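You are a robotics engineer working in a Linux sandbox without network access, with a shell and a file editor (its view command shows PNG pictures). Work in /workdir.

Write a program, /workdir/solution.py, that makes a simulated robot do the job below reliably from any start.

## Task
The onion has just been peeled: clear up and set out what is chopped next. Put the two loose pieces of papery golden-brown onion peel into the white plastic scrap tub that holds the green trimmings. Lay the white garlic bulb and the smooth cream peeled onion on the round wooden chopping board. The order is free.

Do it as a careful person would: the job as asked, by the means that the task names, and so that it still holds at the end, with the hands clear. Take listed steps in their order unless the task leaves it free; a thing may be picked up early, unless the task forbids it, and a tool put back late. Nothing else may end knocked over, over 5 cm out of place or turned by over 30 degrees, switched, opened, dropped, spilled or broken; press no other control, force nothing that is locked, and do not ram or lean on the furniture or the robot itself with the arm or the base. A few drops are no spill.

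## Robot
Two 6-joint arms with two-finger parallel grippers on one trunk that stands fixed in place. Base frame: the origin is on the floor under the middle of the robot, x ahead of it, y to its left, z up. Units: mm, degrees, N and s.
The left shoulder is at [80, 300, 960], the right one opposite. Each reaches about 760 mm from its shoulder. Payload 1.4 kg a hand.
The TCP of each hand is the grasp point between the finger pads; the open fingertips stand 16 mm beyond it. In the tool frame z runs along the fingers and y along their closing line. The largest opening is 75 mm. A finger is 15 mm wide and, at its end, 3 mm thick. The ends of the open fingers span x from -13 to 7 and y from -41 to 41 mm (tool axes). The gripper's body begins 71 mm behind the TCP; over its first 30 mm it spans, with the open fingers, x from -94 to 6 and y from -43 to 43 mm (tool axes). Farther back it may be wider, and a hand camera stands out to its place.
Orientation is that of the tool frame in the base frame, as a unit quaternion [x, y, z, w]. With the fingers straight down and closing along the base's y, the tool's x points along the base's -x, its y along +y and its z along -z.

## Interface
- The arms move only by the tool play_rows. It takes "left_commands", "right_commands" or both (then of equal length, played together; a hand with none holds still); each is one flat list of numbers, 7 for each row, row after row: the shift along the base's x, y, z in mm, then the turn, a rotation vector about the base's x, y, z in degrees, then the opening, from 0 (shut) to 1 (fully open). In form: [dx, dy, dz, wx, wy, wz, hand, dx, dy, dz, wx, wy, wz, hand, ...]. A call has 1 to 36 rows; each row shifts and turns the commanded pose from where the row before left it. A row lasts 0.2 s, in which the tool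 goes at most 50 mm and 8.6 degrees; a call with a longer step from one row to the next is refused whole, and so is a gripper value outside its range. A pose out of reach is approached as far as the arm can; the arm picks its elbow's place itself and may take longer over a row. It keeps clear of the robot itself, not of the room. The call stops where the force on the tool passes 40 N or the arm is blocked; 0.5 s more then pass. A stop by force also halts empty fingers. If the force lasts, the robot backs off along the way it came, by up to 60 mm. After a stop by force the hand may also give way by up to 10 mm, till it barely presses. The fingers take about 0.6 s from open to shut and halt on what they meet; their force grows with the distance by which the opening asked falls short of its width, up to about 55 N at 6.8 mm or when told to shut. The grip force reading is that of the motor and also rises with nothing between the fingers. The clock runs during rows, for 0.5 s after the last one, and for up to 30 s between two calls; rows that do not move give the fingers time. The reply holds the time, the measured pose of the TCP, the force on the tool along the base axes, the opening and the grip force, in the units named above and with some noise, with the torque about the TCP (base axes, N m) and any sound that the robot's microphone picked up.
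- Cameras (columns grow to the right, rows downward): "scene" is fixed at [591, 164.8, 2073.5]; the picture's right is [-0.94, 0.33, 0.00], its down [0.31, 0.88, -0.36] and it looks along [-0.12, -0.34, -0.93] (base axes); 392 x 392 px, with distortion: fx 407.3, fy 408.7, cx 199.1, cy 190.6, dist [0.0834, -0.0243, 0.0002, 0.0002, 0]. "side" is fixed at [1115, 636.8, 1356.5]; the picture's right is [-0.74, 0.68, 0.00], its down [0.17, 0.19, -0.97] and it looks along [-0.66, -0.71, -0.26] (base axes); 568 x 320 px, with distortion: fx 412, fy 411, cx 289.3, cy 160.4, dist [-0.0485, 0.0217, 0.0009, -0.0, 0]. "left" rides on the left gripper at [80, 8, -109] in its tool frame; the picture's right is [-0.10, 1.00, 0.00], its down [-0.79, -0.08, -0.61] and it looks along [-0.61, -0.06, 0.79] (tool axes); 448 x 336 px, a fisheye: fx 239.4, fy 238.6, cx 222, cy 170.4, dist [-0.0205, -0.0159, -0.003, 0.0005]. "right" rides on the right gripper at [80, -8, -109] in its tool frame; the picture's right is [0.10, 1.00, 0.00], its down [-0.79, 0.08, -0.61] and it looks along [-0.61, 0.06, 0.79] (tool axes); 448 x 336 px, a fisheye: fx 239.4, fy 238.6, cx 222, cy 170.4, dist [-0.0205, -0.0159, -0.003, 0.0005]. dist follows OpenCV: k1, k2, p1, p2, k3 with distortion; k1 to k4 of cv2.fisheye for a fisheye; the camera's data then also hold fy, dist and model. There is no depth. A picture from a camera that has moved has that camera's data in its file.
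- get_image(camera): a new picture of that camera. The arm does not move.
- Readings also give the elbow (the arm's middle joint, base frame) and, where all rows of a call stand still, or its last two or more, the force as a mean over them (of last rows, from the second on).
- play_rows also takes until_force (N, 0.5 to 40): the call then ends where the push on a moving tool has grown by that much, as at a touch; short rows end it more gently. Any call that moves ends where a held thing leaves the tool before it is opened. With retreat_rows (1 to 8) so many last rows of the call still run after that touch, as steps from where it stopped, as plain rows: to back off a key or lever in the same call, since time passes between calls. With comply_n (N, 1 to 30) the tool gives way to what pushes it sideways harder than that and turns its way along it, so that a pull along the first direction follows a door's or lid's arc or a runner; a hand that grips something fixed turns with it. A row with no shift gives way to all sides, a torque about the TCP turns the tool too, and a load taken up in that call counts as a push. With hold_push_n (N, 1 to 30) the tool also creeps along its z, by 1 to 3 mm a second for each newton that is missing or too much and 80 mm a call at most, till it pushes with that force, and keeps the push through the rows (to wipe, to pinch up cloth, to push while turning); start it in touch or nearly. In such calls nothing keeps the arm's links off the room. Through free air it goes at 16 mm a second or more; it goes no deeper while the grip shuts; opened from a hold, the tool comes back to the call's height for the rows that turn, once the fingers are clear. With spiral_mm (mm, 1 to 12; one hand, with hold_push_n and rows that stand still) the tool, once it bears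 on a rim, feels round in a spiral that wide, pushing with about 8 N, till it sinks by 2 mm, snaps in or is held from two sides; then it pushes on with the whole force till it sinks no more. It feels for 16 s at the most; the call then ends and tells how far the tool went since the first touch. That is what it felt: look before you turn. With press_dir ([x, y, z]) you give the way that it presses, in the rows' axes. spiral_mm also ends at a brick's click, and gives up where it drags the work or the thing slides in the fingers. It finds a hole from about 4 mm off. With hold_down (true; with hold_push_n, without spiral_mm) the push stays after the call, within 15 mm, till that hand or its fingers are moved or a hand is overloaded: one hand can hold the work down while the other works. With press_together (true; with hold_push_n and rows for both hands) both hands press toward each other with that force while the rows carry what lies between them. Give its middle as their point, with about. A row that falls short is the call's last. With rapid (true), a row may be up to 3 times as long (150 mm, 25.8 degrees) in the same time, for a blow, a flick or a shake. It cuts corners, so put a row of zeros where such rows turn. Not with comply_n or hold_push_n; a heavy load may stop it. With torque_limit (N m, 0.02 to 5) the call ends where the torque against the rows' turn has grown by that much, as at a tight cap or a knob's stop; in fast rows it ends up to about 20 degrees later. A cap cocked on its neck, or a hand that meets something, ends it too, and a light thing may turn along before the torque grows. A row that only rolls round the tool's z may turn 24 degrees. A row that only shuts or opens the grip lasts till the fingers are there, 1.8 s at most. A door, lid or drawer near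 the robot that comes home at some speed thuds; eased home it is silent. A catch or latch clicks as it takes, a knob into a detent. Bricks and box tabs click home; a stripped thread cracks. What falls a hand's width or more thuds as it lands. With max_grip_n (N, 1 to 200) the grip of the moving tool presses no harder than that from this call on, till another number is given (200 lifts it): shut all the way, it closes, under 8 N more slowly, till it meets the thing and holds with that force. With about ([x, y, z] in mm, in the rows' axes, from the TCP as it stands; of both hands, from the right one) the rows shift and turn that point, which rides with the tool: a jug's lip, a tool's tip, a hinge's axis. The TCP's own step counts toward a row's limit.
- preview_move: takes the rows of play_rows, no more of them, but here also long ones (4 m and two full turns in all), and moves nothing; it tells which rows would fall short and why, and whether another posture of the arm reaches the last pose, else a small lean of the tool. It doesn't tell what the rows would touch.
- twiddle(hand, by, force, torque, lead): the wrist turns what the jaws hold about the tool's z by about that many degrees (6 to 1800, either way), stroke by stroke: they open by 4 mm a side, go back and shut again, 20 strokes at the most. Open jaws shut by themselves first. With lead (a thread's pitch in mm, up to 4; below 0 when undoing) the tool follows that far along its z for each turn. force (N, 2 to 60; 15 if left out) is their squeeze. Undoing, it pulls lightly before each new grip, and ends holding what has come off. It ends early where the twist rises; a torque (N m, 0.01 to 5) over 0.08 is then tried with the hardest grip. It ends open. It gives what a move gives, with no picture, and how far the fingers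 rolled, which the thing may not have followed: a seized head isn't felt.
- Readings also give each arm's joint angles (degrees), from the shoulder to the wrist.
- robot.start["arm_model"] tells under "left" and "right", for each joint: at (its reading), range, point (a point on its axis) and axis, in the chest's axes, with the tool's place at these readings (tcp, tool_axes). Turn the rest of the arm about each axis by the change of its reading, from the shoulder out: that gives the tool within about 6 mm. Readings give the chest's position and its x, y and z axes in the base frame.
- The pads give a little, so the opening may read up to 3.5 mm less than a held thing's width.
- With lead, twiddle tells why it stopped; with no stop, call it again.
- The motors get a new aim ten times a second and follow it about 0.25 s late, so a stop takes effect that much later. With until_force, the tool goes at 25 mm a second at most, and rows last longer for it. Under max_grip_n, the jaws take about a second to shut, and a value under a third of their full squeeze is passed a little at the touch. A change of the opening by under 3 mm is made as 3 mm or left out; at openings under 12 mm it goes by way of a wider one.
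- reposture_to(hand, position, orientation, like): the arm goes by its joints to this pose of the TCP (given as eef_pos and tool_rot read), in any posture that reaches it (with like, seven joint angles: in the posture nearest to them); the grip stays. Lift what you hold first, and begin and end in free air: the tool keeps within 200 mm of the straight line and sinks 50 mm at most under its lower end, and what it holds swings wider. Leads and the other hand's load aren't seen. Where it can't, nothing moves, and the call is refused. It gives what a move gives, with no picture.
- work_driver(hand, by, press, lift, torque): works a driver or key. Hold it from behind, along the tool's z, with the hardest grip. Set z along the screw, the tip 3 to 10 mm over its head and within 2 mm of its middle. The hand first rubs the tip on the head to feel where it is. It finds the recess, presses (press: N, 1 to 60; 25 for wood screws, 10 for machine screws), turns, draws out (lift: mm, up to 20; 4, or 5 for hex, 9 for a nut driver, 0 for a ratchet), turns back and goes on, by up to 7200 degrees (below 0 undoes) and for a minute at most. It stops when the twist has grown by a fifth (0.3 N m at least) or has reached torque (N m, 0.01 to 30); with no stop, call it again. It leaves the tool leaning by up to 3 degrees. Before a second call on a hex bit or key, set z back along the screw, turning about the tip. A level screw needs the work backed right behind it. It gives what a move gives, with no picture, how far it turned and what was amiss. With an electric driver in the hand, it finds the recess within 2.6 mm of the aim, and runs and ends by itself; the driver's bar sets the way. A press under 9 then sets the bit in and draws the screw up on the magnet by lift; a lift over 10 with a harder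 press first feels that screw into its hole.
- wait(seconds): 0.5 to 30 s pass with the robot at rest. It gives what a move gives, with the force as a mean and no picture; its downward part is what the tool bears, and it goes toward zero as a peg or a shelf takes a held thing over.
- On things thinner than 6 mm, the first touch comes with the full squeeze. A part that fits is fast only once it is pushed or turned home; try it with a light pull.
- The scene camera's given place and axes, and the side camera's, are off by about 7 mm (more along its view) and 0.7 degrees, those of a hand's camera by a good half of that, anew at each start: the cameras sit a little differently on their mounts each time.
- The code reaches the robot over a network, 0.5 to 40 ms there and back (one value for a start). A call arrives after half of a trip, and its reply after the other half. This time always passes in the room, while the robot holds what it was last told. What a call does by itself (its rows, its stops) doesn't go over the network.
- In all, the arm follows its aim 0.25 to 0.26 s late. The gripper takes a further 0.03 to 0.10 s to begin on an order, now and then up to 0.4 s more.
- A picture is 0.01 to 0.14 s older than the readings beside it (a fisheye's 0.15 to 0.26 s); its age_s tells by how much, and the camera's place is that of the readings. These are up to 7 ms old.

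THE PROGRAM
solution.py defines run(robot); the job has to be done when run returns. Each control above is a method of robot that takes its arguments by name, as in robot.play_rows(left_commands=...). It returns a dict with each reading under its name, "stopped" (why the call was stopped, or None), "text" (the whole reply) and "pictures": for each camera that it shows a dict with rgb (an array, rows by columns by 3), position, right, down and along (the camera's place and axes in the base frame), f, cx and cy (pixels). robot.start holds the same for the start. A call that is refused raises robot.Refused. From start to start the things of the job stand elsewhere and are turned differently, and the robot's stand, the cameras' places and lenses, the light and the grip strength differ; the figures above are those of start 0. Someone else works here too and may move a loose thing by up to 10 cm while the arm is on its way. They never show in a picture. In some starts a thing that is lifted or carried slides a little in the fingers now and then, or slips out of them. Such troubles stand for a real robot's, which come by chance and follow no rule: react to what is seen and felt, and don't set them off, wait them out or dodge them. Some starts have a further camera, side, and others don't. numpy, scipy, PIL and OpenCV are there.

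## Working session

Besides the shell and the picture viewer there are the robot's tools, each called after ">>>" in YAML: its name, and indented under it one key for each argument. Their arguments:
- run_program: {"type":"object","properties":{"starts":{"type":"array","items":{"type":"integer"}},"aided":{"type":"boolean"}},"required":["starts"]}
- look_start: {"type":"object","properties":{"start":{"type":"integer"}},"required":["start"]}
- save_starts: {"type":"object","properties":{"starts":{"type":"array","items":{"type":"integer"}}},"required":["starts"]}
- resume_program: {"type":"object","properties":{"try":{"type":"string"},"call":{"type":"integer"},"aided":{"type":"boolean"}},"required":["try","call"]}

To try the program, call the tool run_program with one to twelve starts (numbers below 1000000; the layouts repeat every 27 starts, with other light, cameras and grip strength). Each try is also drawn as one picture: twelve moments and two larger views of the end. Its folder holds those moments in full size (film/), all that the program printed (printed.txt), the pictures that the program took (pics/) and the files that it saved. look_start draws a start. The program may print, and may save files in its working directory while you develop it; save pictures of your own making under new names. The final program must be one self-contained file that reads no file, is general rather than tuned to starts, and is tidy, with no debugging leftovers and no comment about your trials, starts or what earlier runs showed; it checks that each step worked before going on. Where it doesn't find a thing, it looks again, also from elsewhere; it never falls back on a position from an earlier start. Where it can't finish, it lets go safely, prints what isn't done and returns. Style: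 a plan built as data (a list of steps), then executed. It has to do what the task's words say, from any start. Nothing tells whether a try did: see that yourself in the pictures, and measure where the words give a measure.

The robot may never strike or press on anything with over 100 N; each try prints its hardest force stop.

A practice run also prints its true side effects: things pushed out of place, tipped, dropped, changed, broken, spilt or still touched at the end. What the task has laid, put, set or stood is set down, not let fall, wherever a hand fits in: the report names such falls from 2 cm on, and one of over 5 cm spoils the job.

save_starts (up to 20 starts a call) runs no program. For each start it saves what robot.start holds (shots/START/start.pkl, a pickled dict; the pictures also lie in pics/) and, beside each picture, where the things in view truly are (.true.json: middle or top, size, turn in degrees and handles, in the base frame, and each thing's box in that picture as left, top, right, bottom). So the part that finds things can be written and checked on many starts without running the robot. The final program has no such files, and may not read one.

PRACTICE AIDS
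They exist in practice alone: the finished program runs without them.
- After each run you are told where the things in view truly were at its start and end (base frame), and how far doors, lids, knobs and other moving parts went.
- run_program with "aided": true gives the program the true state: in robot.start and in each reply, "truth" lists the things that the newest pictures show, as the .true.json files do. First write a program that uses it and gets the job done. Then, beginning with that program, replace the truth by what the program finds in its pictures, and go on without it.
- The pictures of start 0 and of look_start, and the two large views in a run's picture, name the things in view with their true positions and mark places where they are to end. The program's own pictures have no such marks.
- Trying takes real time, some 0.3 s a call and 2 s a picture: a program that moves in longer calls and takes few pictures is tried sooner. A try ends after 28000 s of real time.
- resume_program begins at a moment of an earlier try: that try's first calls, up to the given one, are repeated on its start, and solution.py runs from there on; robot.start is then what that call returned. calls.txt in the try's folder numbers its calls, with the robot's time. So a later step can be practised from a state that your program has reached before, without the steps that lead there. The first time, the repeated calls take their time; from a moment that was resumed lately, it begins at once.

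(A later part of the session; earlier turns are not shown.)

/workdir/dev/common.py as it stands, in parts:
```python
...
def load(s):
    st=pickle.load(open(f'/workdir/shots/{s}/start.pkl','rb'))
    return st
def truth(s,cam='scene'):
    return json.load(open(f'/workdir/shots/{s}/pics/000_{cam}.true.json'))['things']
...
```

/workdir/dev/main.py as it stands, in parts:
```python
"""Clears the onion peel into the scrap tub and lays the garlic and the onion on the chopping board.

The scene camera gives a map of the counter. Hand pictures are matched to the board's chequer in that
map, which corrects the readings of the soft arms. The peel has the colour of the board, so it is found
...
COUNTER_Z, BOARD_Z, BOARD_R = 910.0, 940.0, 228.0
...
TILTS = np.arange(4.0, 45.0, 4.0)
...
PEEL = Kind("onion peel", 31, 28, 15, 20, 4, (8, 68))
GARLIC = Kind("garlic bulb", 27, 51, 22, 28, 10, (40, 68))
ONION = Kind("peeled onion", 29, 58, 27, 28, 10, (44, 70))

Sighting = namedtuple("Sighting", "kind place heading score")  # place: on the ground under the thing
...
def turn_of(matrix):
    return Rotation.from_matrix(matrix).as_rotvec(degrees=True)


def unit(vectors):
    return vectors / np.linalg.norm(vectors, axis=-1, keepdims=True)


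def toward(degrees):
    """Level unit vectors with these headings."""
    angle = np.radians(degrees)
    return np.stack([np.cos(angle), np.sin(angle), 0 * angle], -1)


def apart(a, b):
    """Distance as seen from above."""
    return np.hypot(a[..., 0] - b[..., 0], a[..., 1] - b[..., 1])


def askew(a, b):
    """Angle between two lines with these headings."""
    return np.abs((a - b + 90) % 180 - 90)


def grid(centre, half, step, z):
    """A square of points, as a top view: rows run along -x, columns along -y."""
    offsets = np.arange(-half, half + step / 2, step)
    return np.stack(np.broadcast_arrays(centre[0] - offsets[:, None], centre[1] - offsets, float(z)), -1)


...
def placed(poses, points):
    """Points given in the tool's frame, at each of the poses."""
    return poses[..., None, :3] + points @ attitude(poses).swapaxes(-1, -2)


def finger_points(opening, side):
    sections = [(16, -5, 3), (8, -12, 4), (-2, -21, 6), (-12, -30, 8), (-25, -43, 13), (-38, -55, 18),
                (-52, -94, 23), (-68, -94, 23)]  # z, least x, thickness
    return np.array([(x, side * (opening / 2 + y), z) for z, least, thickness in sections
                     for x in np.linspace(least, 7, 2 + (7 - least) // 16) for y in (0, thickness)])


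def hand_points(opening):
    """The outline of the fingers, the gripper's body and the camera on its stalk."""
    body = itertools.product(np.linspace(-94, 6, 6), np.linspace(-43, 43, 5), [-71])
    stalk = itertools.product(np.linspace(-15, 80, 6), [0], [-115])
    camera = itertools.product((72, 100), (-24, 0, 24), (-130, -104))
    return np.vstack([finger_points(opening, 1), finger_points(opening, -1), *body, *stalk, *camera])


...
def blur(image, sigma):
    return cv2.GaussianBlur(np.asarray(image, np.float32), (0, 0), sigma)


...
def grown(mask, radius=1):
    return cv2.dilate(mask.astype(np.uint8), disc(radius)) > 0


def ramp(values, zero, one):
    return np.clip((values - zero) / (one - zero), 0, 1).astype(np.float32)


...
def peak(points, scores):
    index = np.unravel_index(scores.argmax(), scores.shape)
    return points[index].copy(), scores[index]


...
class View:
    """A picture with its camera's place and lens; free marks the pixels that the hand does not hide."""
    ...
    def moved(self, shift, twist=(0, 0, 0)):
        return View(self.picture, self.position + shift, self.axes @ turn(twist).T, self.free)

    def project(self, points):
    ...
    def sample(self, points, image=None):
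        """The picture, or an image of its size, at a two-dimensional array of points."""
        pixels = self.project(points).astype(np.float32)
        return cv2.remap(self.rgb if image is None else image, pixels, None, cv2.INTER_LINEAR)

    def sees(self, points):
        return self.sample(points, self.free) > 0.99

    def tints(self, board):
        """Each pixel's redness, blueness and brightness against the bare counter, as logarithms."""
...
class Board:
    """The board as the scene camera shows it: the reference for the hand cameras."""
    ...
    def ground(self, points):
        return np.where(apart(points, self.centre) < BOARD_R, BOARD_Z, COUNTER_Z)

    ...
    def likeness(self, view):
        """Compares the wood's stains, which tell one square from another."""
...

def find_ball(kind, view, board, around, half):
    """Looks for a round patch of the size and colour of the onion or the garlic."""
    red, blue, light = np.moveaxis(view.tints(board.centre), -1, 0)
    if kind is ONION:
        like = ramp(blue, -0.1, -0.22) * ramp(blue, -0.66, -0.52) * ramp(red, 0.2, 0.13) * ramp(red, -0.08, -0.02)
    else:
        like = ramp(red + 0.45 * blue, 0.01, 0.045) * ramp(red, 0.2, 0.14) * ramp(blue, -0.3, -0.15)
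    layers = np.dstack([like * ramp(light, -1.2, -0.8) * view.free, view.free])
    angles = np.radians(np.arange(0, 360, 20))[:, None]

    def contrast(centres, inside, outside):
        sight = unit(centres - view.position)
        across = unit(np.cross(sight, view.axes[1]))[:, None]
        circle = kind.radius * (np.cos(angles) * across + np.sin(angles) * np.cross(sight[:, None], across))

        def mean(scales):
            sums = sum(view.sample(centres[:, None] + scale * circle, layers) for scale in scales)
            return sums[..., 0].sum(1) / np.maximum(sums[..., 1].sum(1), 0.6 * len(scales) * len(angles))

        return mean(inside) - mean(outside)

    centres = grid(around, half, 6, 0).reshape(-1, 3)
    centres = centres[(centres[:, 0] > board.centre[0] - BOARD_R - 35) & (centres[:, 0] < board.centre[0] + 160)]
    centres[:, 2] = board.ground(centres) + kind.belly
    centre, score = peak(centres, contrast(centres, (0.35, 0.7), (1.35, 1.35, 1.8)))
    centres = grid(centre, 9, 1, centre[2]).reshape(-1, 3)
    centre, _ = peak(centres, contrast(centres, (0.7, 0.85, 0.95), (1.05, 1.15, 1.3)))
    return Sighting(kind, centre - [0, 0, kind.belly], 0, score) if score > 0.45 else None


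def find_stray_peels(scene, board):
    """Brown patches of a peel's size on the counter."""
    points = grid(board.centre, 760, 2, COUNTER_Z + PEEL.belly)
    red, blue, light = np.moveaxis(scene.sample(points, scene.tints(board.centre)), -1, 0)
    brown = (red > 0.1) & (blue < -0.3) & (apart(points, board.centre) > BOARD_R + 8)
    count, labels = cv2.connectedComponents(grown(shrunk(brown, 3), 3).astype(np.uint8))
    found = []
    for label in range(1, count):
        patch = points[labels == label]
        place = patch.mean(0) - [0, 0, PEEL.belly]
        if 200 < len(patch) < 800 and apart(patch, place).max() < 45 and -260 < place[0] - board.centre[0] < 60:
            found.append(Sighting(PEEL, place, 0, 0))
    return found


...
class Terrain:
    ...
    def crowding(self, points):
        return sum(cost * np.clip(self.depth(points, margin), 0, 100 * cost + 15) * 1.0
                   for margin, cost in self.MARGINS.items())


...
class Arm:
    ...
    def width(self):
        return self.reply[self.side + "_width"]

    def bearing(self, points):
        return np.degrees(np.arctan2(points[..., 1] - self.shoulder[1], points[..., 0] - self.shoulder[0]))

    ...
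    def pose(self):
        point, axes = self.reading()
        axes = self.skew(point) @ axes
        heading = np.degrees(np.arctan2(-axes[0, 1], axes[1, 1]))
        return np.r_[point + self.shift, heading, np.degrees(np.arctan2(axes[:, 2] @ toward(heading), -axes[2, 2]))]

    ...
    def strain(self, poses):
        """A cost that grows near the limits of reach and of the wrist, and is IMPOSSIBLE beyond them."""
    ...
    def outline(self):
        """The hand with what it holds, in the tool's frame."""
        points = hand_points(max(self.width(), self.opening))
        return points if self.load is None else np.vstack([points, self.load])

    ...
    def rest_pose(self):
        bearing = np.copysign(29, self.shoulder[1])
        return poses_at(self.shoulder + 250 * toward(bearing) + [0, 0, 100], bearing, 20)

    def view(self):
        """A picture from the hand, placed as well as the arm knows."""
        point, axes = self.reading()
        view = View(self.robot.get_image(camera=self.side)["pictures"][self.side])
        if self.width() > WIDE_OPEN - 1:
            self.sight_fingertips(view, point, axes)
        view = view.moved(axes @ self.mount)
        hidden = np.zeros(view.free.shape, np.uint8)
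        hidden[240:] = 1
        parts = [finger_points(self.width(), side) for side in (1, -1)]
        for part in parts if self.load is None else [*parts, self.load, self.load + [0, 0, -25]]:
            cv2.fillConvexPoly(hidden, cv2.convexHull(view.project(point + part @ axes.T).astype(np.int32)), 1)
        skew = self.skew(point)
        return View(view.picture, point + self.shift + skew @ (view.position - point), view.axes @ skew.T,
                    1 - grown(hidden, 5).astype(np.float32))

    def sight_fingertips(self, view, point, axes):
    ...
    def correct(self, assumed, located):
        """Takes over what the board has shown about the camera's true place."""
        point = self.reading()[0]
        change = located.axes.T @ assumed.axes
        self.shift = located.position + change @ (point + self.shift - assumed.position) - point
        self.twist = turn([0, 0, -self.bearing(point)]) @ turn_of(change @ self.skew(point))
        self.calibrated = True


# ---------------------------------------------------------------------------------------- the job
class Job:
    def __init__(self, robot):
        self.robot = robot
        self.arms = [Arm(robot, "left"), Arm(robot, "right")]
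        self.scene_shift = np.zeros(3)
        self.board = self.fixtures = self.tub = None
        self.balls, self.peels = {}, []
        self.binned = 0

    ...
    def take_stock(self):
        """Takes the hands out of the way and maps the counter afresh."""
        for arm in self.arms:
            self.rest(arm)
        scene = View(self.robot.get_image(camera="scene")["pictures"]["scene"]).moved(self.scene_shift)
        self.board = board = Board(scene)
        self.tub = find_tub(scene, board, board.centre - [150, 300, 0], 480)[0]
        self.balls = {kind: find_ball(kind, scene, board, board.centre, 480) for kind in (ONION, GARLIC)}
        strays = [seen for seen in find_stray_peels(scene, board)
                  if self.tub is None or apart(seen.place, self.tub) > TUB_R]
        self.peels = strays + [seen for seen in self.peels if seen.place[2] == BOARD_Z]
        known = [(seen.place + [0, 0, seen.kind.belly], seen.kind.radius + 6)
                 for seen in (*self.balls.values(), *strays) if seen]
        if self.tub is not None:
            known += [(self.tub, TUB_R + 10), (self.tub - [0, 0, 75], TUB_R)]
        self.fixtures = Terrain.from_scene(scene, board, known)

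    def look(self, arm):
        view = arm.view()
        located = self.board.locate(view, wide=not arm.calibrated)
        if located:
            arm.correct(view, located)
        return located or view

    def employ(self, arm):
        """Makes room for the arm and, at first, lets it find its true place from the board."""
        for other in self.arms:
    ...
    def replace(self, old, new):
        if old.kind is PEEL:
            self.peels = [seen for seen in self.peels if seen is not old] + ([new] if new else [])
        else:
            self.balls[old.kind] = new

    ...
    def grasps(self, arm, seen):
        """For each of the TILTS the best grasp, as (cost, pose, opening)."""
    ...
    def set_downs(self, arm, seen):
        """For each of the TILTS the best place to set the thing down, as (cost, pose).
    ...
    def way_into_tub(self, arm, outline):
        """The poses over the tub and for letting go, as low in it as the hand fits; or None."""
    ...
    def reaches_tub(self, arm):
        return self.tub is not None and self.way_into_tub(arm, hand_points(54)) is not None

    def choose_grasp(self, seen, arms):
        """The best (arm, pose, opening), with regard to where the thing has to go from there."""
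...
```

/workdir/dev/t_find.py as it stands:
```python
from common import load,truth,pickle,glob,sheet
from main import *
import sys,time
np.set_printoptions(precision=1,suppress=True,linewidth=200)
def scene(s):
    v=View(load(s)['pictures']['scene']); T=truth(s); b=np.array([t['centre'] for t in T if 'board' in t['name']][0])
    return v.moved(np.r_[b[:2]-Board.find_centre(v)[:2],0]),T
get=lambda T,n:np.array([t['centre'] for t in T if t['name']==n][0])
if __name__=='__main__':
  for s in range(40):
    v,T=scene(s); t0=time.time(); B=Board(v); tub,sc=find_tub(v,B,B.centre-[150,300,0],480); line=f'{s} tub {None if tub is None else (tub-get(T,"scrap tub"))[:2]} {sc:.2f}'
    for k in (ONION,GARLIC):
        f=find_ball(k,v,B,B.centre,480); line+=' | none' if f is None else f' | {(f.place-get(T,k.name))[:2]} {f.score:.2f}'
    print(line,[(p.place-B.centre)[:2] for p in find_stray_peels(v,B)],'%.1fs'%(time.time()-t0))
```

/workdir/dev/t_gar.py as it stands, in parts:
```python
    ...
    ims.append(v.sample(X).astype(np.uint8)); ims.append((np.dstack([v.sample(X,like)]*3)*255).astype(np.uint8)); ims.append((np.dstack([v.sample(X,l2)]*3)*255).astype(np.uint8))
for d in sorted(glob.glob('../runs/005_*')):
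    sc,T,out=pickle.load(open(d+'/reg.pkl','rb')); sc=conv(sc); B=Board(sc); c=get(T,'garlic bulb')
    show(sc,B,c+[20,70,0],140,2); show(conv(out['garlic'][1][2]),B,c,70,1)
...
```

View /tmp/a.png

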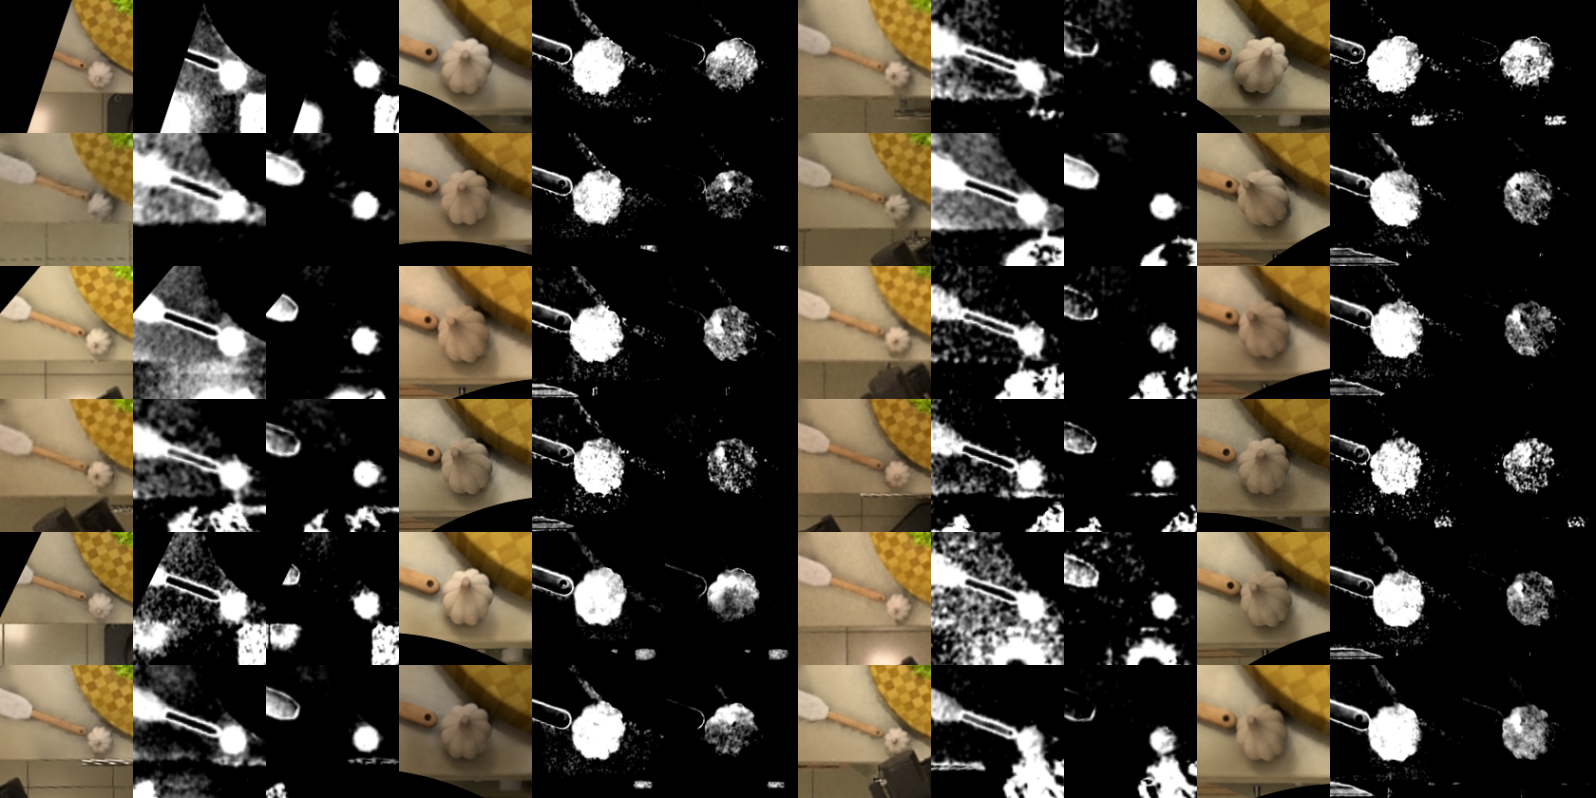

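```bash
cd /workdir/dev; python3 - <<'E'
import re
s=open('main.py').read()
a=s.index('def find_ball('); b=s.index('def find_stray_peels')
s=s[:a]+'''def find_ball(kind, view, board, around, half):
    """Looks for a round patch of the size and colour of the smooth onion or the ribbed garlic."""
    red, blue, light = np.moveaxis(view.tints(board.centre), -1, 0)
    if kind is ONION:
        like = ramp(blue, -0.1, -0.22) * ramp(blue, -0.66, -0.52) * ramp(red, 0.2, 0.13) * ramp(red, -0.08, -0.02)
    else:
        like = (ramp(red + (0.45 if view.fisheye else 0.8) * blue, 0.01, 0.05) * ramp(red, 0, 0.025)
                * ramp(red, 0.2, 0.14) * ramp(blue, -0.3, -0.15))
    like *= ramp(light, -1.2, -0.8)
    angles = np.radians(np.arange(0, 360, 15))[:, None]

    def mean(image, centres, scales):
        sight = unit(centres - view.position)
        across = unit(np.cross(sight, view.axes[1]))[:, None]
        circle = kind.radius * (np.cos(angles) * across + np.sin(angles) * np.cross(sight[:, None], across))
        layers = np.dstack([image * view.free, view.free])
        sums = sum(view.sample(centres[:, None] + scale * circle, layers) for scale in scales).sum(1)
        return sums[:, 0] / np.maximum(sums[:, 1], 0.6 * len(scales) * len(angles))

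    centres = grid(around, half, 6, 0).reshape(-1, 3)
    centres = centres[(centres[:, 0] > board.centre[0] - BOARD_R - 35) & (centres[:, 0] < board.centre[0] + 160)]
    centres[:, 2] = board.ground(centres) + kind.belly
    scores = mean(like, centres, (0.35, 0.7)) - mean(like, centres, (1.35, 1.35, 1.8))
    if kind is GARLIC:
        ribs = mean(np.abs(light - blur(light, 3 if view.fisheye else 1.5)), centres, (0.2, 0.4))
        DBG[:] = centres, scores.copy(), ribs
        scores *= 0.3 + 0.7 * ramp(ribs, 0.004, 0.01)
    centre, score = peak(centres, scores)
    centres = grid(centre, 9, 1, centre[2]).reshape(-1, 3)
    centre, _ = peak(centres, mean(like, centres, (0.7, 0.85, 0.95)) - mean(like, centres, (1.05, 1.15, 1.3)))
    return Sighting(kind, centre - [0, 0, kind.belly], 0, score) if score > 0.45 else None


DBG = []


'''+s[b:]
open('main.py','w').write(s)
E
cat > t_gar2.py <<'E'
from t_find import *
def conv(v): return View(v.pic,v.position,v.axes)
def rep(v,B,c,around,half):
    f=find_ball(GARLIC,v,B,around,half); C,S,Rb=DBG; d=apart(C,c); i=(S*(d<15)).argmax(); j=(S*(d>40)).argmax()
    return f'{None if f is None else (f.place-c)[:2]} true {S[i]:.2f} {Rb[i]*1000:.0f} other {S[j]:.2f} {Rb[j]*1000:.0f} {(C[j]-B.centre)[:2].round()}'
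for s in range(40):
    v,T=scene(s); B=Board(v); print(s,rep(v,B,get(T,'garlic bulb'),B.centre,480))
for d in sorted(glob.glob('../runs/005_*')):
    sc,T,out=pickle.load(open(d+'/reg.pkl','rb')); sc=conv(sc); B=Board(sc); c=get(T,'garlic bulb'); o=get(T,'peeled onion')
    h=out['onion'][1]; f=find_ball(ONION,conv(h[2] or h[1]),B,o,130)
    print(d[-7:],rep(sc,B,c,B.centre,480),'| hand',rep(conv(out['garlic'][1][2]),B,c,c,200),'| onion',(f.place-o)[:2],'%.2f'%f.score)
E
python3 t_gar2.py
```

```text
0 [ 4. -1.] true 0.84 22 other 0.15 3 [-114.  240.]
1 [5.9 1.1] true 0.78 55 other 0.65 12 [-126.  378.]
2 [7.  0.9] true 0.90 48 other 0.35 16 [-138.  384.]
3 [ 5.1 -1. ] true 0.92 22 other 0.75 11 [-144.  318.]
4 [ 4. -0.] true 0.88 37 other 0.66 9 [-132.  378.]
5 [-1.   2.1] true 0.82 46 other 0.36 22 [-156.  372.]
6 [ 85. 218.] true 0.56 175 other 0.68 7 [-132.  378.]
7 [-0.  2.] true 0.91 41 other 0.73 10 [-132.  378.]
8 [ 73.  329.1] true 0.61 44 other 0.67 6 [-138.  480.]
9 [0.9 3. ] true 0.91 65 other 0.21 24 [-138.  402.]
10 [-2.9 -1. ] true 0.91 33 other 0.69 6 [-138.  378.]
11 [3. 1.] true 0.87 53 other 0.49 12 [-144.  378.]
12 [5.9 3. ] true 0.91 62 other 0.72 15 [-120.  366.]
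13 [15.1  7.1] true 0.66 65 other 0.60 30 [-156.  324.]
14 [8. 3.] true 0.92 63 other 0.35 14 [-138.  384.]
15 [5. 2.] true 0.93 51 other 0.71 10 [-132.  378.]
16 [6.1 5. ] true 0.90 40 other 0.70 7 [-126.  366.]
17 [ 5. -0.] true 0.91 65 other 0.47 12 [-138.  384.]
18 [2. 4.] true 0.89 32 other 0.79 10 [-150.  336.]
19 [11.3 -0.7] true 0.81 30 other 0.59 15 [-150.  330.]
20 [2. 0.] true 0.95 30 other 0.70 8 [-126.  378.]
21 [3.  0.1] true 0.92 64 other 0.62 17 [-138.  384.]
22 [3.9 2.9] true 0.88 46 other 0.71 9 [-138.  480.]
23 [ 3. -1.] true 0.87 30 other 0.78 5 [-144.  480.]
24 [6. 2.] true 0.90 59 other 0.57 10 [-132.  378.]
25 [5. 1.] true 0.90 36 other 0.59 7 [-132.  384.]
26 [1.1 5. ] true 0.84 49 other 0.66 6 [-126.  378.]
27 [5.  3.9] true 0.75 32 other 0.72 11 [-150.  336.]
28 [2. 2.] true 0.85 36 other 0.70 8 [-126.  384.]
29 [ 5. -4.] true 0.86 28 other 0.61 9 [-138.  360.]
30 [ 3. -1.] true 0.85 27 other 0.69 6 [-132.  384.]
31 [6.  0.1] true 0.89 44 other 0.72 6 [-126.  378.]
32 [1.9 2.9] true 0.95 44 other 0.67 9 [-132.  372.]
33 [ 84.9 223. ] true 0.50 132 other 0.73 7 [-132.  384.]
34 [1.9 0.1] true 0.87 36 other 0.67 8 [-132.  378.]
35 [2. 3.] true 0.80 49 other 0.71 9 [-126.  384.]
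36 [7. 1.] true 0.88 30 other 0.76 12 [-150.  330.]
37 [6.1 1.9] true 0.81 44 other 0.68 6 [-144.  480.]
38 [2.9 2. ] true 0.89 46 other 0.58 15 [-132.  384.]
39 [-0.   5.1] true 0.83 52 other 0.67 12 [-144.  330.]
_start0 [ 3.9 -0.9] true 0.88 22 other 0.13 16 [-180.  180.] | hand [-2.  1.] true 0.87 21 other 0.26 84 [-172.  288.] | onion [-1. -1.] 0.95
start11 [4. 2.] true 0.89 60 other 0.44 12 [-156.  480.] | hand [0. 4.] true 0.90 38 other 0.26 89 [-172.  294.] | onion [4. 2.] 0.98
start12 [6.9 2.9] true 0.92 53 other 0.68 11 [-126.  366.] | hand [1. 0.] true 0.85 28 other 0.24 79 [-172.  288.] | onion [5. 8.] 1.00
start15 [5.  1.1] true 0.94 51 other 0.67 10 [-132.  378.] | hand [-1. -1.] true 0.83 15 other 0.22 45 [-262.  348.] | onion [4. 5.] 0.97
start18 [2.9 3. ] true 0.91 32 other 0.80 9 [-150.  336.] | hand [-4.  3.] true 0.93 24 other 0.27 77 [-172.  288.] | onion [1. 1.] 0.99
_start2 [7. 1.] true 0.88 52 other 0.38 16 [-144.  372.] | hand [ 0. -1.] true 0.92 14 other 0.23 87 [-172.  282.] | onion [3. 2.] 0.98
start21 [3.  0.1] true 0.94 61 other 0.63 15 [-138.  384.] | hand [-4.  0.] true 0.90 19 other 0.17 95 [-178.  282.] | onion [6. 1.] 1.00
start25 [3.  1.9] true 0.91 26 other 0.55 9 [-132.  390.] | hand [-2.  1.] true 0.85 27 other 0.23 78 [-178.  276.] | onion [ 1. -3.] 0.99
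_start3 [6.1 0.3] true 0.92 24 other 0.68 12 [-144.  318.] | hand [ 1. -1.] true 0.91 17 other 0.22 69 [-178.  270.] | onion [2. 1.] 0.97
_start4 [ 4.  -0.1] true 0.91 37 other 0.60 9 [-150.  480.] | hand [-2. -2.] true 0.91 18 other 0.23 75 [-172.  282.] | onion [5. 2.] 0.99
_start6 [5.  0.1] true 0.92 38 other 0.67 8 [-132.  384.] | hand [-1.  1.] true 0.93 22 other 0.18 78 [-178.  276.] | onion [ 4. -1.] 0.98
_start9 [2.1 3.1] true 0.86 63 other 0.16 50 [-162.  318.] | hand [-4.  3.] true 0.93 25 other 0.31 76 [-172.  288.] | onion [-1.  0.] 0.98
```

```bash
cd /workdir/dev; python3 - <<'E'
s=open('main.py').read()
s=s.replace("        DBG[:] = centres, scores.copy(), ribs\n","").replace("DBG = []\n\n\n","").replace("ramp(ribs, 0.004, 0.01)","ramp(ribs, 0.006, 0.02)")
s=s.replace('''    def sees(self, points):
''','''    def hide(self, points):
        """Marks what lies behind the hull of the points as not seen."""
        hull = cv2.convexHull(self.project(points).astype(np.int32))
        self.free[grown(cv2.fillConvexPoly(np.zeros(self.free.shape, np.uint8), hull, 1), 5)] = 0

    def sees(self, points):
''')
s=s.replace('''        hidden = np.zeros(view.free.shape, np.uint8)
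        hidden[240:] = 1
        parts = [finger_points(self.width(), side) for side in (1, -1)]
        for part in parts if self.load is None else [*parts, self.load, self.load + [0, 0, -25]]:
            cv2.fillConvexPoly(hidden, cv2.convexHull(view.project(point + part @ axes.T).astype(np.int32)), 1)
        skew = self.skew(point)
        return View(view.picture, point + self.shift + skew @ (view.position - point), view.axes @ skew.T,
                    1 - grown(hidden, 5).astype(np.float32))
''','''        view.free[240:] = 0
        for part in (finger_points(self.width(), 1), finger_points(self.width(), -1), self.load):
            if part is not None:
                view.hide(point + part @ axes.T)
        skew = self.skew(point)
        return View(view.picture, point + self.shift + skew @ (view.position - point), view.axes @ skew.T, view.free)
''')
s=s.replace('''["scene"]).moved(self.scene_shift)
''','''["scene"])
        for arm in self.arms:
            scene.hide(placed(arm.pose(), arm.outline()))
''').replace("        self.scene_shift = np.zeros(3)\n","")
s=s.replace("self.shoulder + 250 * toward(bearing) + [0, 0, 100], bearing, 20)","self.shoulder + 215 * toward(bearing) + [0, 0, 90], bearing, 10)")
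s=s.replace('''        self.calibrated = True

''','''        self.calibrated = True

''')
s=s.replace('''        if located:
            arm.correct(view, located)
        return''','''        if located:
            arm.correct(view, located)
        for other in self.arms:
            if not other.calibrated:
                other.shift = arm.shift
        return''')
open('main.py','w').write(s)
E
cat > trace.py <<'E'


# ---- development tracing
import pickle, time, traceback
np.set_printoptions(precision=1,suppress=True,linewidth=220)
class _Robot:
    def __init__(s,r): s.r=r; s.start=r.start; s.Refused=r.Refused; s.truth={}; s.n=0; s.t=0; s.pics=0; s.note(r.start)
    def note(s,r):
        if r.get('truth'):
            for n in {t['name'] for t in r['truth']}: s.truth[n]=[t for t in r['truth'] if t['name']==n]
        s.t=r.get('t',s.t)
    def play_rows(s,**k):
        r=s.r.play_rows(**k); s.n+=1; s.note(r); h='left' if 'left_commands' in k else 'right'
        f=np.linalg.norm(r[h+'_contact_force'])
        odd=[l for l in r['text'].split('\n') if any(w in l.lower() for w in ('short','sound','thud','reach','click'))]
        if r['stopped'] or odd: print('   !',s.n,r['stopped'],odd,'F %.0f'%f)
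        return r
    def get_image(s,**k):
        r=s.r.get_image(**k); s.n+=1; s.pics+=1; s.note(r); return r
_R=None; _LOG=[]; _J=None
def _say(*a): print('[%d t%.0f]'%(_R.n,_R.t),*a)
def _err(name,place,heading=None):
    T=_R.truth.get(name)
    if not T or _OFF is None: return ''
    t=min(T,key=lambda t:apart(np.array(t['centre'])+_OFF,place)); e=(place-np.array(t['centre'])-_OFF)[:2]
    return ' ERR %s'%e+('' if heading is None else ' %.0f (tilt %s)'%((heading-t['yaw']+90)%180-90,t['tilt']))
_OFF=None
def _s(f): return 'None' if f is None else '%s %s h%.0f s%.2f%s'%(f.kind.name.split()[-1],f.place,f.heading,f.score,_err(f.kind.name,f.place,f.heading if f.kind is PEEL else None))
def _pack(x):
    if isinstance(x,View): return dict(view=(x.picture,x.position,x.axes,x.free>0))
    if isinstance(x,Board): return dict(board=_pack(x.scene))
    if isinstance(x,Kind): return x.name
    if isinstance(x,Sighting): return tuple(_pack(a) for a in x)
    if isinstance(x,(list,tuple)): return [_pack(a) for a in x]
    return x
def _wrap(owner,name,after,keep=False):
    f=owner[name] if isinstance(owner,dict) else getattr(owner,name)
    def g(*a,**k):
        r=f(*a,**k); after(r,*a,**k)
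        if keep: _LOG.append((name,_R.n,_pack(a),_pack(r),dict(_R.truth),_OFF))
        return r
    if isinstance(owner,dict): owner[name]=g
    else: setattr(owner,name,g)
def _stock(r,j):
    global _OFF
    if 'round chopping board' in _R.truth: _OFF=(j.board.centre-_R.truth['round chopping board'][0]['centre'])*[1,1,0]
    _say('STOCK board',j.board.centre,'tub',j.tub,'' if j.tub is None else _err('scrap tub',j.tub),'|',*[_s(b)+' |' for b in [*j.balls.values(),*j.peels]])
    _LOG.append(('stock',_R.n,_pack(j.board),j.fixtures.heights.astype(np.int16),dict(_R.truth),_OFF))
_wrap(Job,'take_stock',_stock)
_wrap(Board,'locate',lambda r,b,v,wide:_say('  locate',('WIDE' if wide else ''),'FAILED' if r is None else '%.2f d %s %s'%(b.likeness(r),r.position-v.position,turn_of(r.axes.T@v.axes))))
_wrap(Job,'employ',lambda r,j,a:_say('employ',a.side,'shift',a.shift,'twist',a.twist,'mount',a.mount))
_wrap(globals(),'find_peels',lambda r,*a:_say(' peels',*[_s(f)+' |' for f in r]),True)
_wrap(globals(),'find_ball',lambda r,k,v,*a:v.fisheye and _say(' ball',_s(r)),True)
_wrap(globals(),'find_tub',lambda r,v,*a:v.fisheye and _say(' tub',r[0],'%.2f'%r[1],'' if r[0] is None else _err('scrap tub',r[0])),True)
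_wrap(Job,'choose_grasp',lambda r,j,seen,arms:_say(' grasp',r[0].side,r[1],r[2],'cost %.1f'%j.grasps(r[0],seen)[int(np.argmin(abs(TILTS-r[1][4])))][0]))
_wrap(Arm,'settle',lambda r,a,p,*x,**k:_say('  settle',p,'off',a.pose()-p,'F',np.array(a.reply[a.side+'_contact_force'])))
_wrap(Arm,'set_opening',lambda r,a,o,**k:_say('  opening %.0f -> %.1f grip %.1f'%(o,a.width(),a.reply[a.side+'_gripper_force'])))
_run=run
def run(robot):
    global _R
    _R=_Robot(robot); t0=time.process_time()
    try: _run(_R)
    except Exception: traceback.print_exc(file=__import__('sys').stdout)
    pickle.dump(_LOG,open('log.pkl','wb'))
    print('\n'*3+'END t %.0f calls %d pics %d cpu %.0f'%(_R.t,_R.n,_R.pics,time.process_time()-t0))
E
cat > mk.sh <<'E'
cd /workdir/dev; cat main.py trace.py > ../solution.py; python3 -m pyflakes main.py 2>/dev/null; python3 -c "import ast;ast.parse(open('../solution.py').read())"
E
sh mk.sh; cat > t_plan.py <<'E'
from t_find import *
class Fake:
    def __init__(s,st): s.start=st
    def get_image(s,camera): return {'pictures':{camera:s.pic}}
def job(s):
    st=load(s); R=Fake(st); v,T=scene(s); R.pic=dict(v.picture,position=v.position); j=Job(R); j.rest=lambda a:None; j.take_stock(); return j,T
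if __name__=='__main__':
  for s in range(27):
    j,T=job(s); t0=time.time()
    if s==0: print([a.strain(a.rest_pose()) for a in j.arms])
    j.peels=[Sighting(PEEL,np.r_[t['centre'][:2],940],t['yaw'],1) for t in T if t['name']=='onion peel']
    j.balls={k:Sighting(k,np.r_[get(T,k.name)[:2],910],0,1) for k in (ONION,GARLIC)}
    line=f'{s} tub '+' '.join('-' if (w:=j.way_into_tub(a,hand_points(54))) is None else 'z%d t%d'%(w[1][2],w[1][4]) for a in j.arms)
    for seen in [*j.peels,*j.balls.values()]:
        try:
            a,p,o=j.choose_grasp(seen,j.arms); k=int(np.argmin(abs(TILTS-p[4]))); c=j.grasps(a,seen)[k][0]
            line+=f' | {a.side[0]} h{p[3]-a.bearing(p):.0f} t{p[4]:.0f} c{c:.0f}'+(f' o{o:.0f} off{askew(p[3],seen.heading):.0f}' if seen.kind is PEEL else '')
            if seen.kind is not PEEL or not j.reaches_tub(a):
                c,q=j.set_downs(a,seen)[k]; line+=f' ->{(q[:2]-(0 if seen.kind is PEEL else j.board.centre[:2])).round()} c{c:.0f}'
                if seen.kind is not PEEL: j.replace(seen,Sighting(seen.kind,np.r_[q[:2],940],0,1))
            if seen.kind is PEEL: j.replace(seen,None)
        except Trouble as e: line+=f' | {e}'
    print(line,'%.1fs'%(time.time()-t0))
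E
python3 t_plan.py
```

```text
[array(0.9), array(0.9)]Traceback (most recent call last):
  File "/workdir/dev/t_plan.py", line 16, in <module>
    a,p,o=j.choose_grasp(seen,j.arms); k=int(np.argmin(abs(TILTS-p[4]))); c=j.grasps(a,seen)[k][0]
          ~~~~~~~~~~~~~~^^^^^^^^^^^^^
  File "/workdir/dev/main.py", line 928, in choose_grasp
    onward = [cost + 10 for cost, _ in self.set_downs(arm, seen)]
                                       ~~~~~~~~~~~~~~^^^^^^^^^^^
  File "/workdir/dev/main.py", line 899, in set_downs
    return [peak(poses[..., k, :], -cost[..., k])[::-1] * np.array([-1, 1], object) for k in range(len(TILTS))]
            ~~~~~~~~~~~~~~~~~~~~~~~~~~~~~~~~~~~~~~~~~~~~^~~~~~~~~~~~~~~~~~~~~~~~~~~
ValueError: setting an array element with a sequence. The requested array has an inhomogeneous shape after 1 dimensions. The detected shape was (2,) + inhomogeneous part.
```

```bash
cd /workdir/dev; python3 - <<'E'
s=open('main.py').read()
s=s.replace('''        return [peak(poses[..., k, :], -cost[..., k])[::-1] * np.array([-1, 1], object) for k in range(len(TILTS))]
''','''        return [(cost[..., k].min(), peak(poses[..., k, :], -cost[..., k])[0]) for k in range(len(TILTS))]
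''')
s=s.replace("100 * cost + 15) * 1.0","100 * cost + 15)")
open('main.py','w').write(s)
E
wc -l main.py; python3 t_plan.py
```

```text
1076 main.py
[array(0.9), array(0.9)]
0 tub - z949 t16 | r h-60 t40 c5 o75 off17 | r h42 t44 c6 o75 off25 | r h0 t28 c1 ->[-93. -92.] c1 | l h18 t24 c1 ->[-138.   17.] c2 3.5s
1 tub z964 t44 z946 t28 | l h48 t40 c17 o75 off77 | l h18 t28 c1 o75 off7 | l h0 t20 c1 ->[-124.  -60.] c1 | l h-36 t24 c2 ->[-139.   44.] c2 3.0s
2 tub z964 t44 z949 t16 | l h36 t24 c1 o75 off4 | l h-60 t36 c7 o75 off29 | l h0 t28 c1 ->[-109.  -74.] c1 | l h-30 t20 c1 ->[-124.   30.] c2 3.0s
3 tub - z946 t20 | l h42 t40 c3 o75 off13 ->[476.  14.] c6 | r h-36 t44 c2 o75 off7 | r h0 t40 c2 ->[-108.  -77.] c1 | l h12 t28 c2 ->[-139.    2.] c2 3.4s
4 tub - z946 t20 | l h42 t20 c1 o75 off6 ->[420.  15.] c3 | l h48 t44 c5 o75 off23 ->[420.  15.] c3 | l h0 t28 c1 ->[-109.  -74.] c1 | l h-24 t20 c2 ->[-139.   15.] c2 4.0s
5 tub z952 t36 z952 t36 | l h-48 t40 c21 o58 off10 | l h-0 t32 c0 o75 off1 | l h-42 t28 c2 ->[-109.  -60.] c1 | l h-42 t20 c1 ->[-154.   44.] c3 3.2s
6 tub - z949 t20 | r h0 t44 c4 o75 off7 | r h-18 t36 c1 o75 off0 | r h0 t40 c2 ->[-138.  -33.] c2 | l h6 t24 c1 ->[-139.   61.] c3 3.4s
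7 tub - z949 t16 | r h24 t44 c8 o75 off28 | r h-36 t44 c3 o75 off14 | l h0 t40 c2 ->[ -48. -118.] c1 | l h-61 t20 c2 ->[-124.    1.] c2 3.3s
8 tub z961 t40 z949 t12 | l h-48 t40 c3 o75 off13 | l h12 t20 c0 o75 off3 | l h0 t36 c2 ->[  11. -119.] c1 | l h-36 t24 c2 ->[-94. -60.] c2 2.9s
9 tub - z949 t16 | l h60 t32 c3 o75 off10 ->[420.  15.] c2 | l h-6 t36 c1 o66 off2 ->[420.  15.] c3 | l h0 t28 c1 ->[-94. -89.] c1 | l h-30 t20 c1 ->[-139.   74.] c4 3.3s
10 tub z964 t44 z949 t20 | l h-54 t36 c4 o75 off20 | l h6 t20 c0 o75 off3 | l h0 t28 c1 ->[-139.  -30.] c2 | l h-12 t32 c4 ->[-49. -45.] c2 3.0s
11 tub - z955 t40 | r h54 t40 c3 o75 off11 | r h42 t44 c11 o75 off41 | r h0 t24 c1 ->[-109.  -91.] c1 | l h-18 t40 c2 ->[-138.   48.] c2 3.2s
12 tub - z952 t24 | r h-30 t44 c12 o75 off39 | r h-42 t44 c12 o75 off37 | l h0 t44 c4 ->[-94. -58.] c2 | l h-0 t24 c1 ->[-139.   31.] c2 3.2s
13 tub z973 t44 z949 t20 | l h-0 t36 c1 o66 off1 | l h60 t40 c4 o75 off18 | l h0 t24 c1 ->[-109.  -75.] c1 | l h-42 t20 c1 ->[-139.   14.] c2 3.0s
14 tub - z946 t20 | l h18 t24 c0 o75 off0 ->[420.  15.] c2 | l h0 t24 c0 o75 off2 ->[420.  15.] c3 | l h0 t28 c1 ->[-109.  -89.] c1 | l h-30 t20 c1 ->[-139.   45.] c2 3.5s
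15 tub z964 t44 z949 t16 | l h-60 t40 c6 o75 off25 | l h24 t40 c1 o66 off1 | l h0 t24 c1 ->[-109.  -75.] c1 | l h-36 t24 c2 ->[-139.   14.] c2 3.2s
16 tub - z949 t16 | l h-48 t24 c2 o75 off9 ->[420.  15.] c3 | l h-48 t44 c4 o75 off15 ->[420.  15.] c3 | l h0 t28 c1 ->[ -79. -104.] c1 | l h-24 t24 c1 ->[-139.  -30.] c2 3.8s
17 tub - z949 t16 | l h6 t20 c0 o75 off1 ->[420.  15.] c2 | l h-48 t44 c5 o75 off21 ->[420.   1.] c3 | l h0 t28 c1 ->[-109.  -74.] c1 | l h-30 t20 c1 ->[-139.   59.] c3 3.5s
18 tub - z946 t20 | l h-48 t20 c1 o75 off4 ->[420.  15.] c3 | l h-42 t44 c10 o75 off35 ->[420.   1.] c3 | l h0 t28 c1 ->[-94. -89.] c1 | l h-24 t24 c2 ->[-139.   15.] c2 3.4s
19 tub - z949 t20 | l h6 t36 c2 o66 off8 ->[420. -97.] c11 | r h-42 t44 c4 o75 off16 | r h-6 t44 c3 ->[-123.  -63.] c2 | l h-0 t20 c1 ->[-139.   46.] c2 3.2s
20 tub z946 t36 z946 t28 | l h-30 t20 c0 o75 off2 | l h-48 t44 c12 o75 off39 | l h0 t24 c1 ->[-94. -90.] c1 | l h-24 t24 c4 ->[-139.   14.] c2 2.8s
21 tub - z946 t20 | l h-6 t20 c0 o75 off1 ->[420.  15.] c2 | l h-42 t40 c2 o75 off2 ->[420.  15.] c3 | l h0 t28 c1 ->[ -79. -104.] c1 | l h-24 t24 c1 ->[-139.   15.] c2 3.4s
22 tub z949 t36 z952 t24 | l h36 t28 c1 o75 off5 | l h-42 t36 c2 o75 off7 | l h0 t20 c1 ->[-124.  -45.] c2 | l h-42 t24 c1 ->[-139.   59.] c3 3.0s
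23 tub - z949 t16 | l h0 t20 c0 o75 off3 ->[420.  15.] c3 | l h-48 t44 c11 o75 off37 ->[420.  15.] c3 | l h0 t28 c1 ->[-94. -89.] c1 | l h-12 t32 c3 ->[-139.   59.] c3 3.4s
24 tub - z949 t20 | r h54 t40 c3 o75 off13 | r h42 t36 c2 o75 off10 | r h-0 t32 c2 ->[-109.  -77.] c1 | l h-0 t28 c1 ->[-138.   47.] c2 3.2s
25 tub - z946 t20 | r h48 t44 c5 o75 off22 | r h-54 t44 c6 o75 off26 | r h0 t40 c2 ->[-108.  -77.] c1 | l h12 t24 c2 ->[-139.   17.] c2 3.2s
26 tub - z946 t20 | r h30 t44 c6 o75 off21 | r h-24 t36 c1 o75 off4 | r h-0 t44 c3 ->[-108.  -92.] c2 | l h-0 t24 c1 ->[-139.   16.] c2 3.3s
```

```bash
cd /workdir/dev; sh mk.sh
```

```text
(no output)
```

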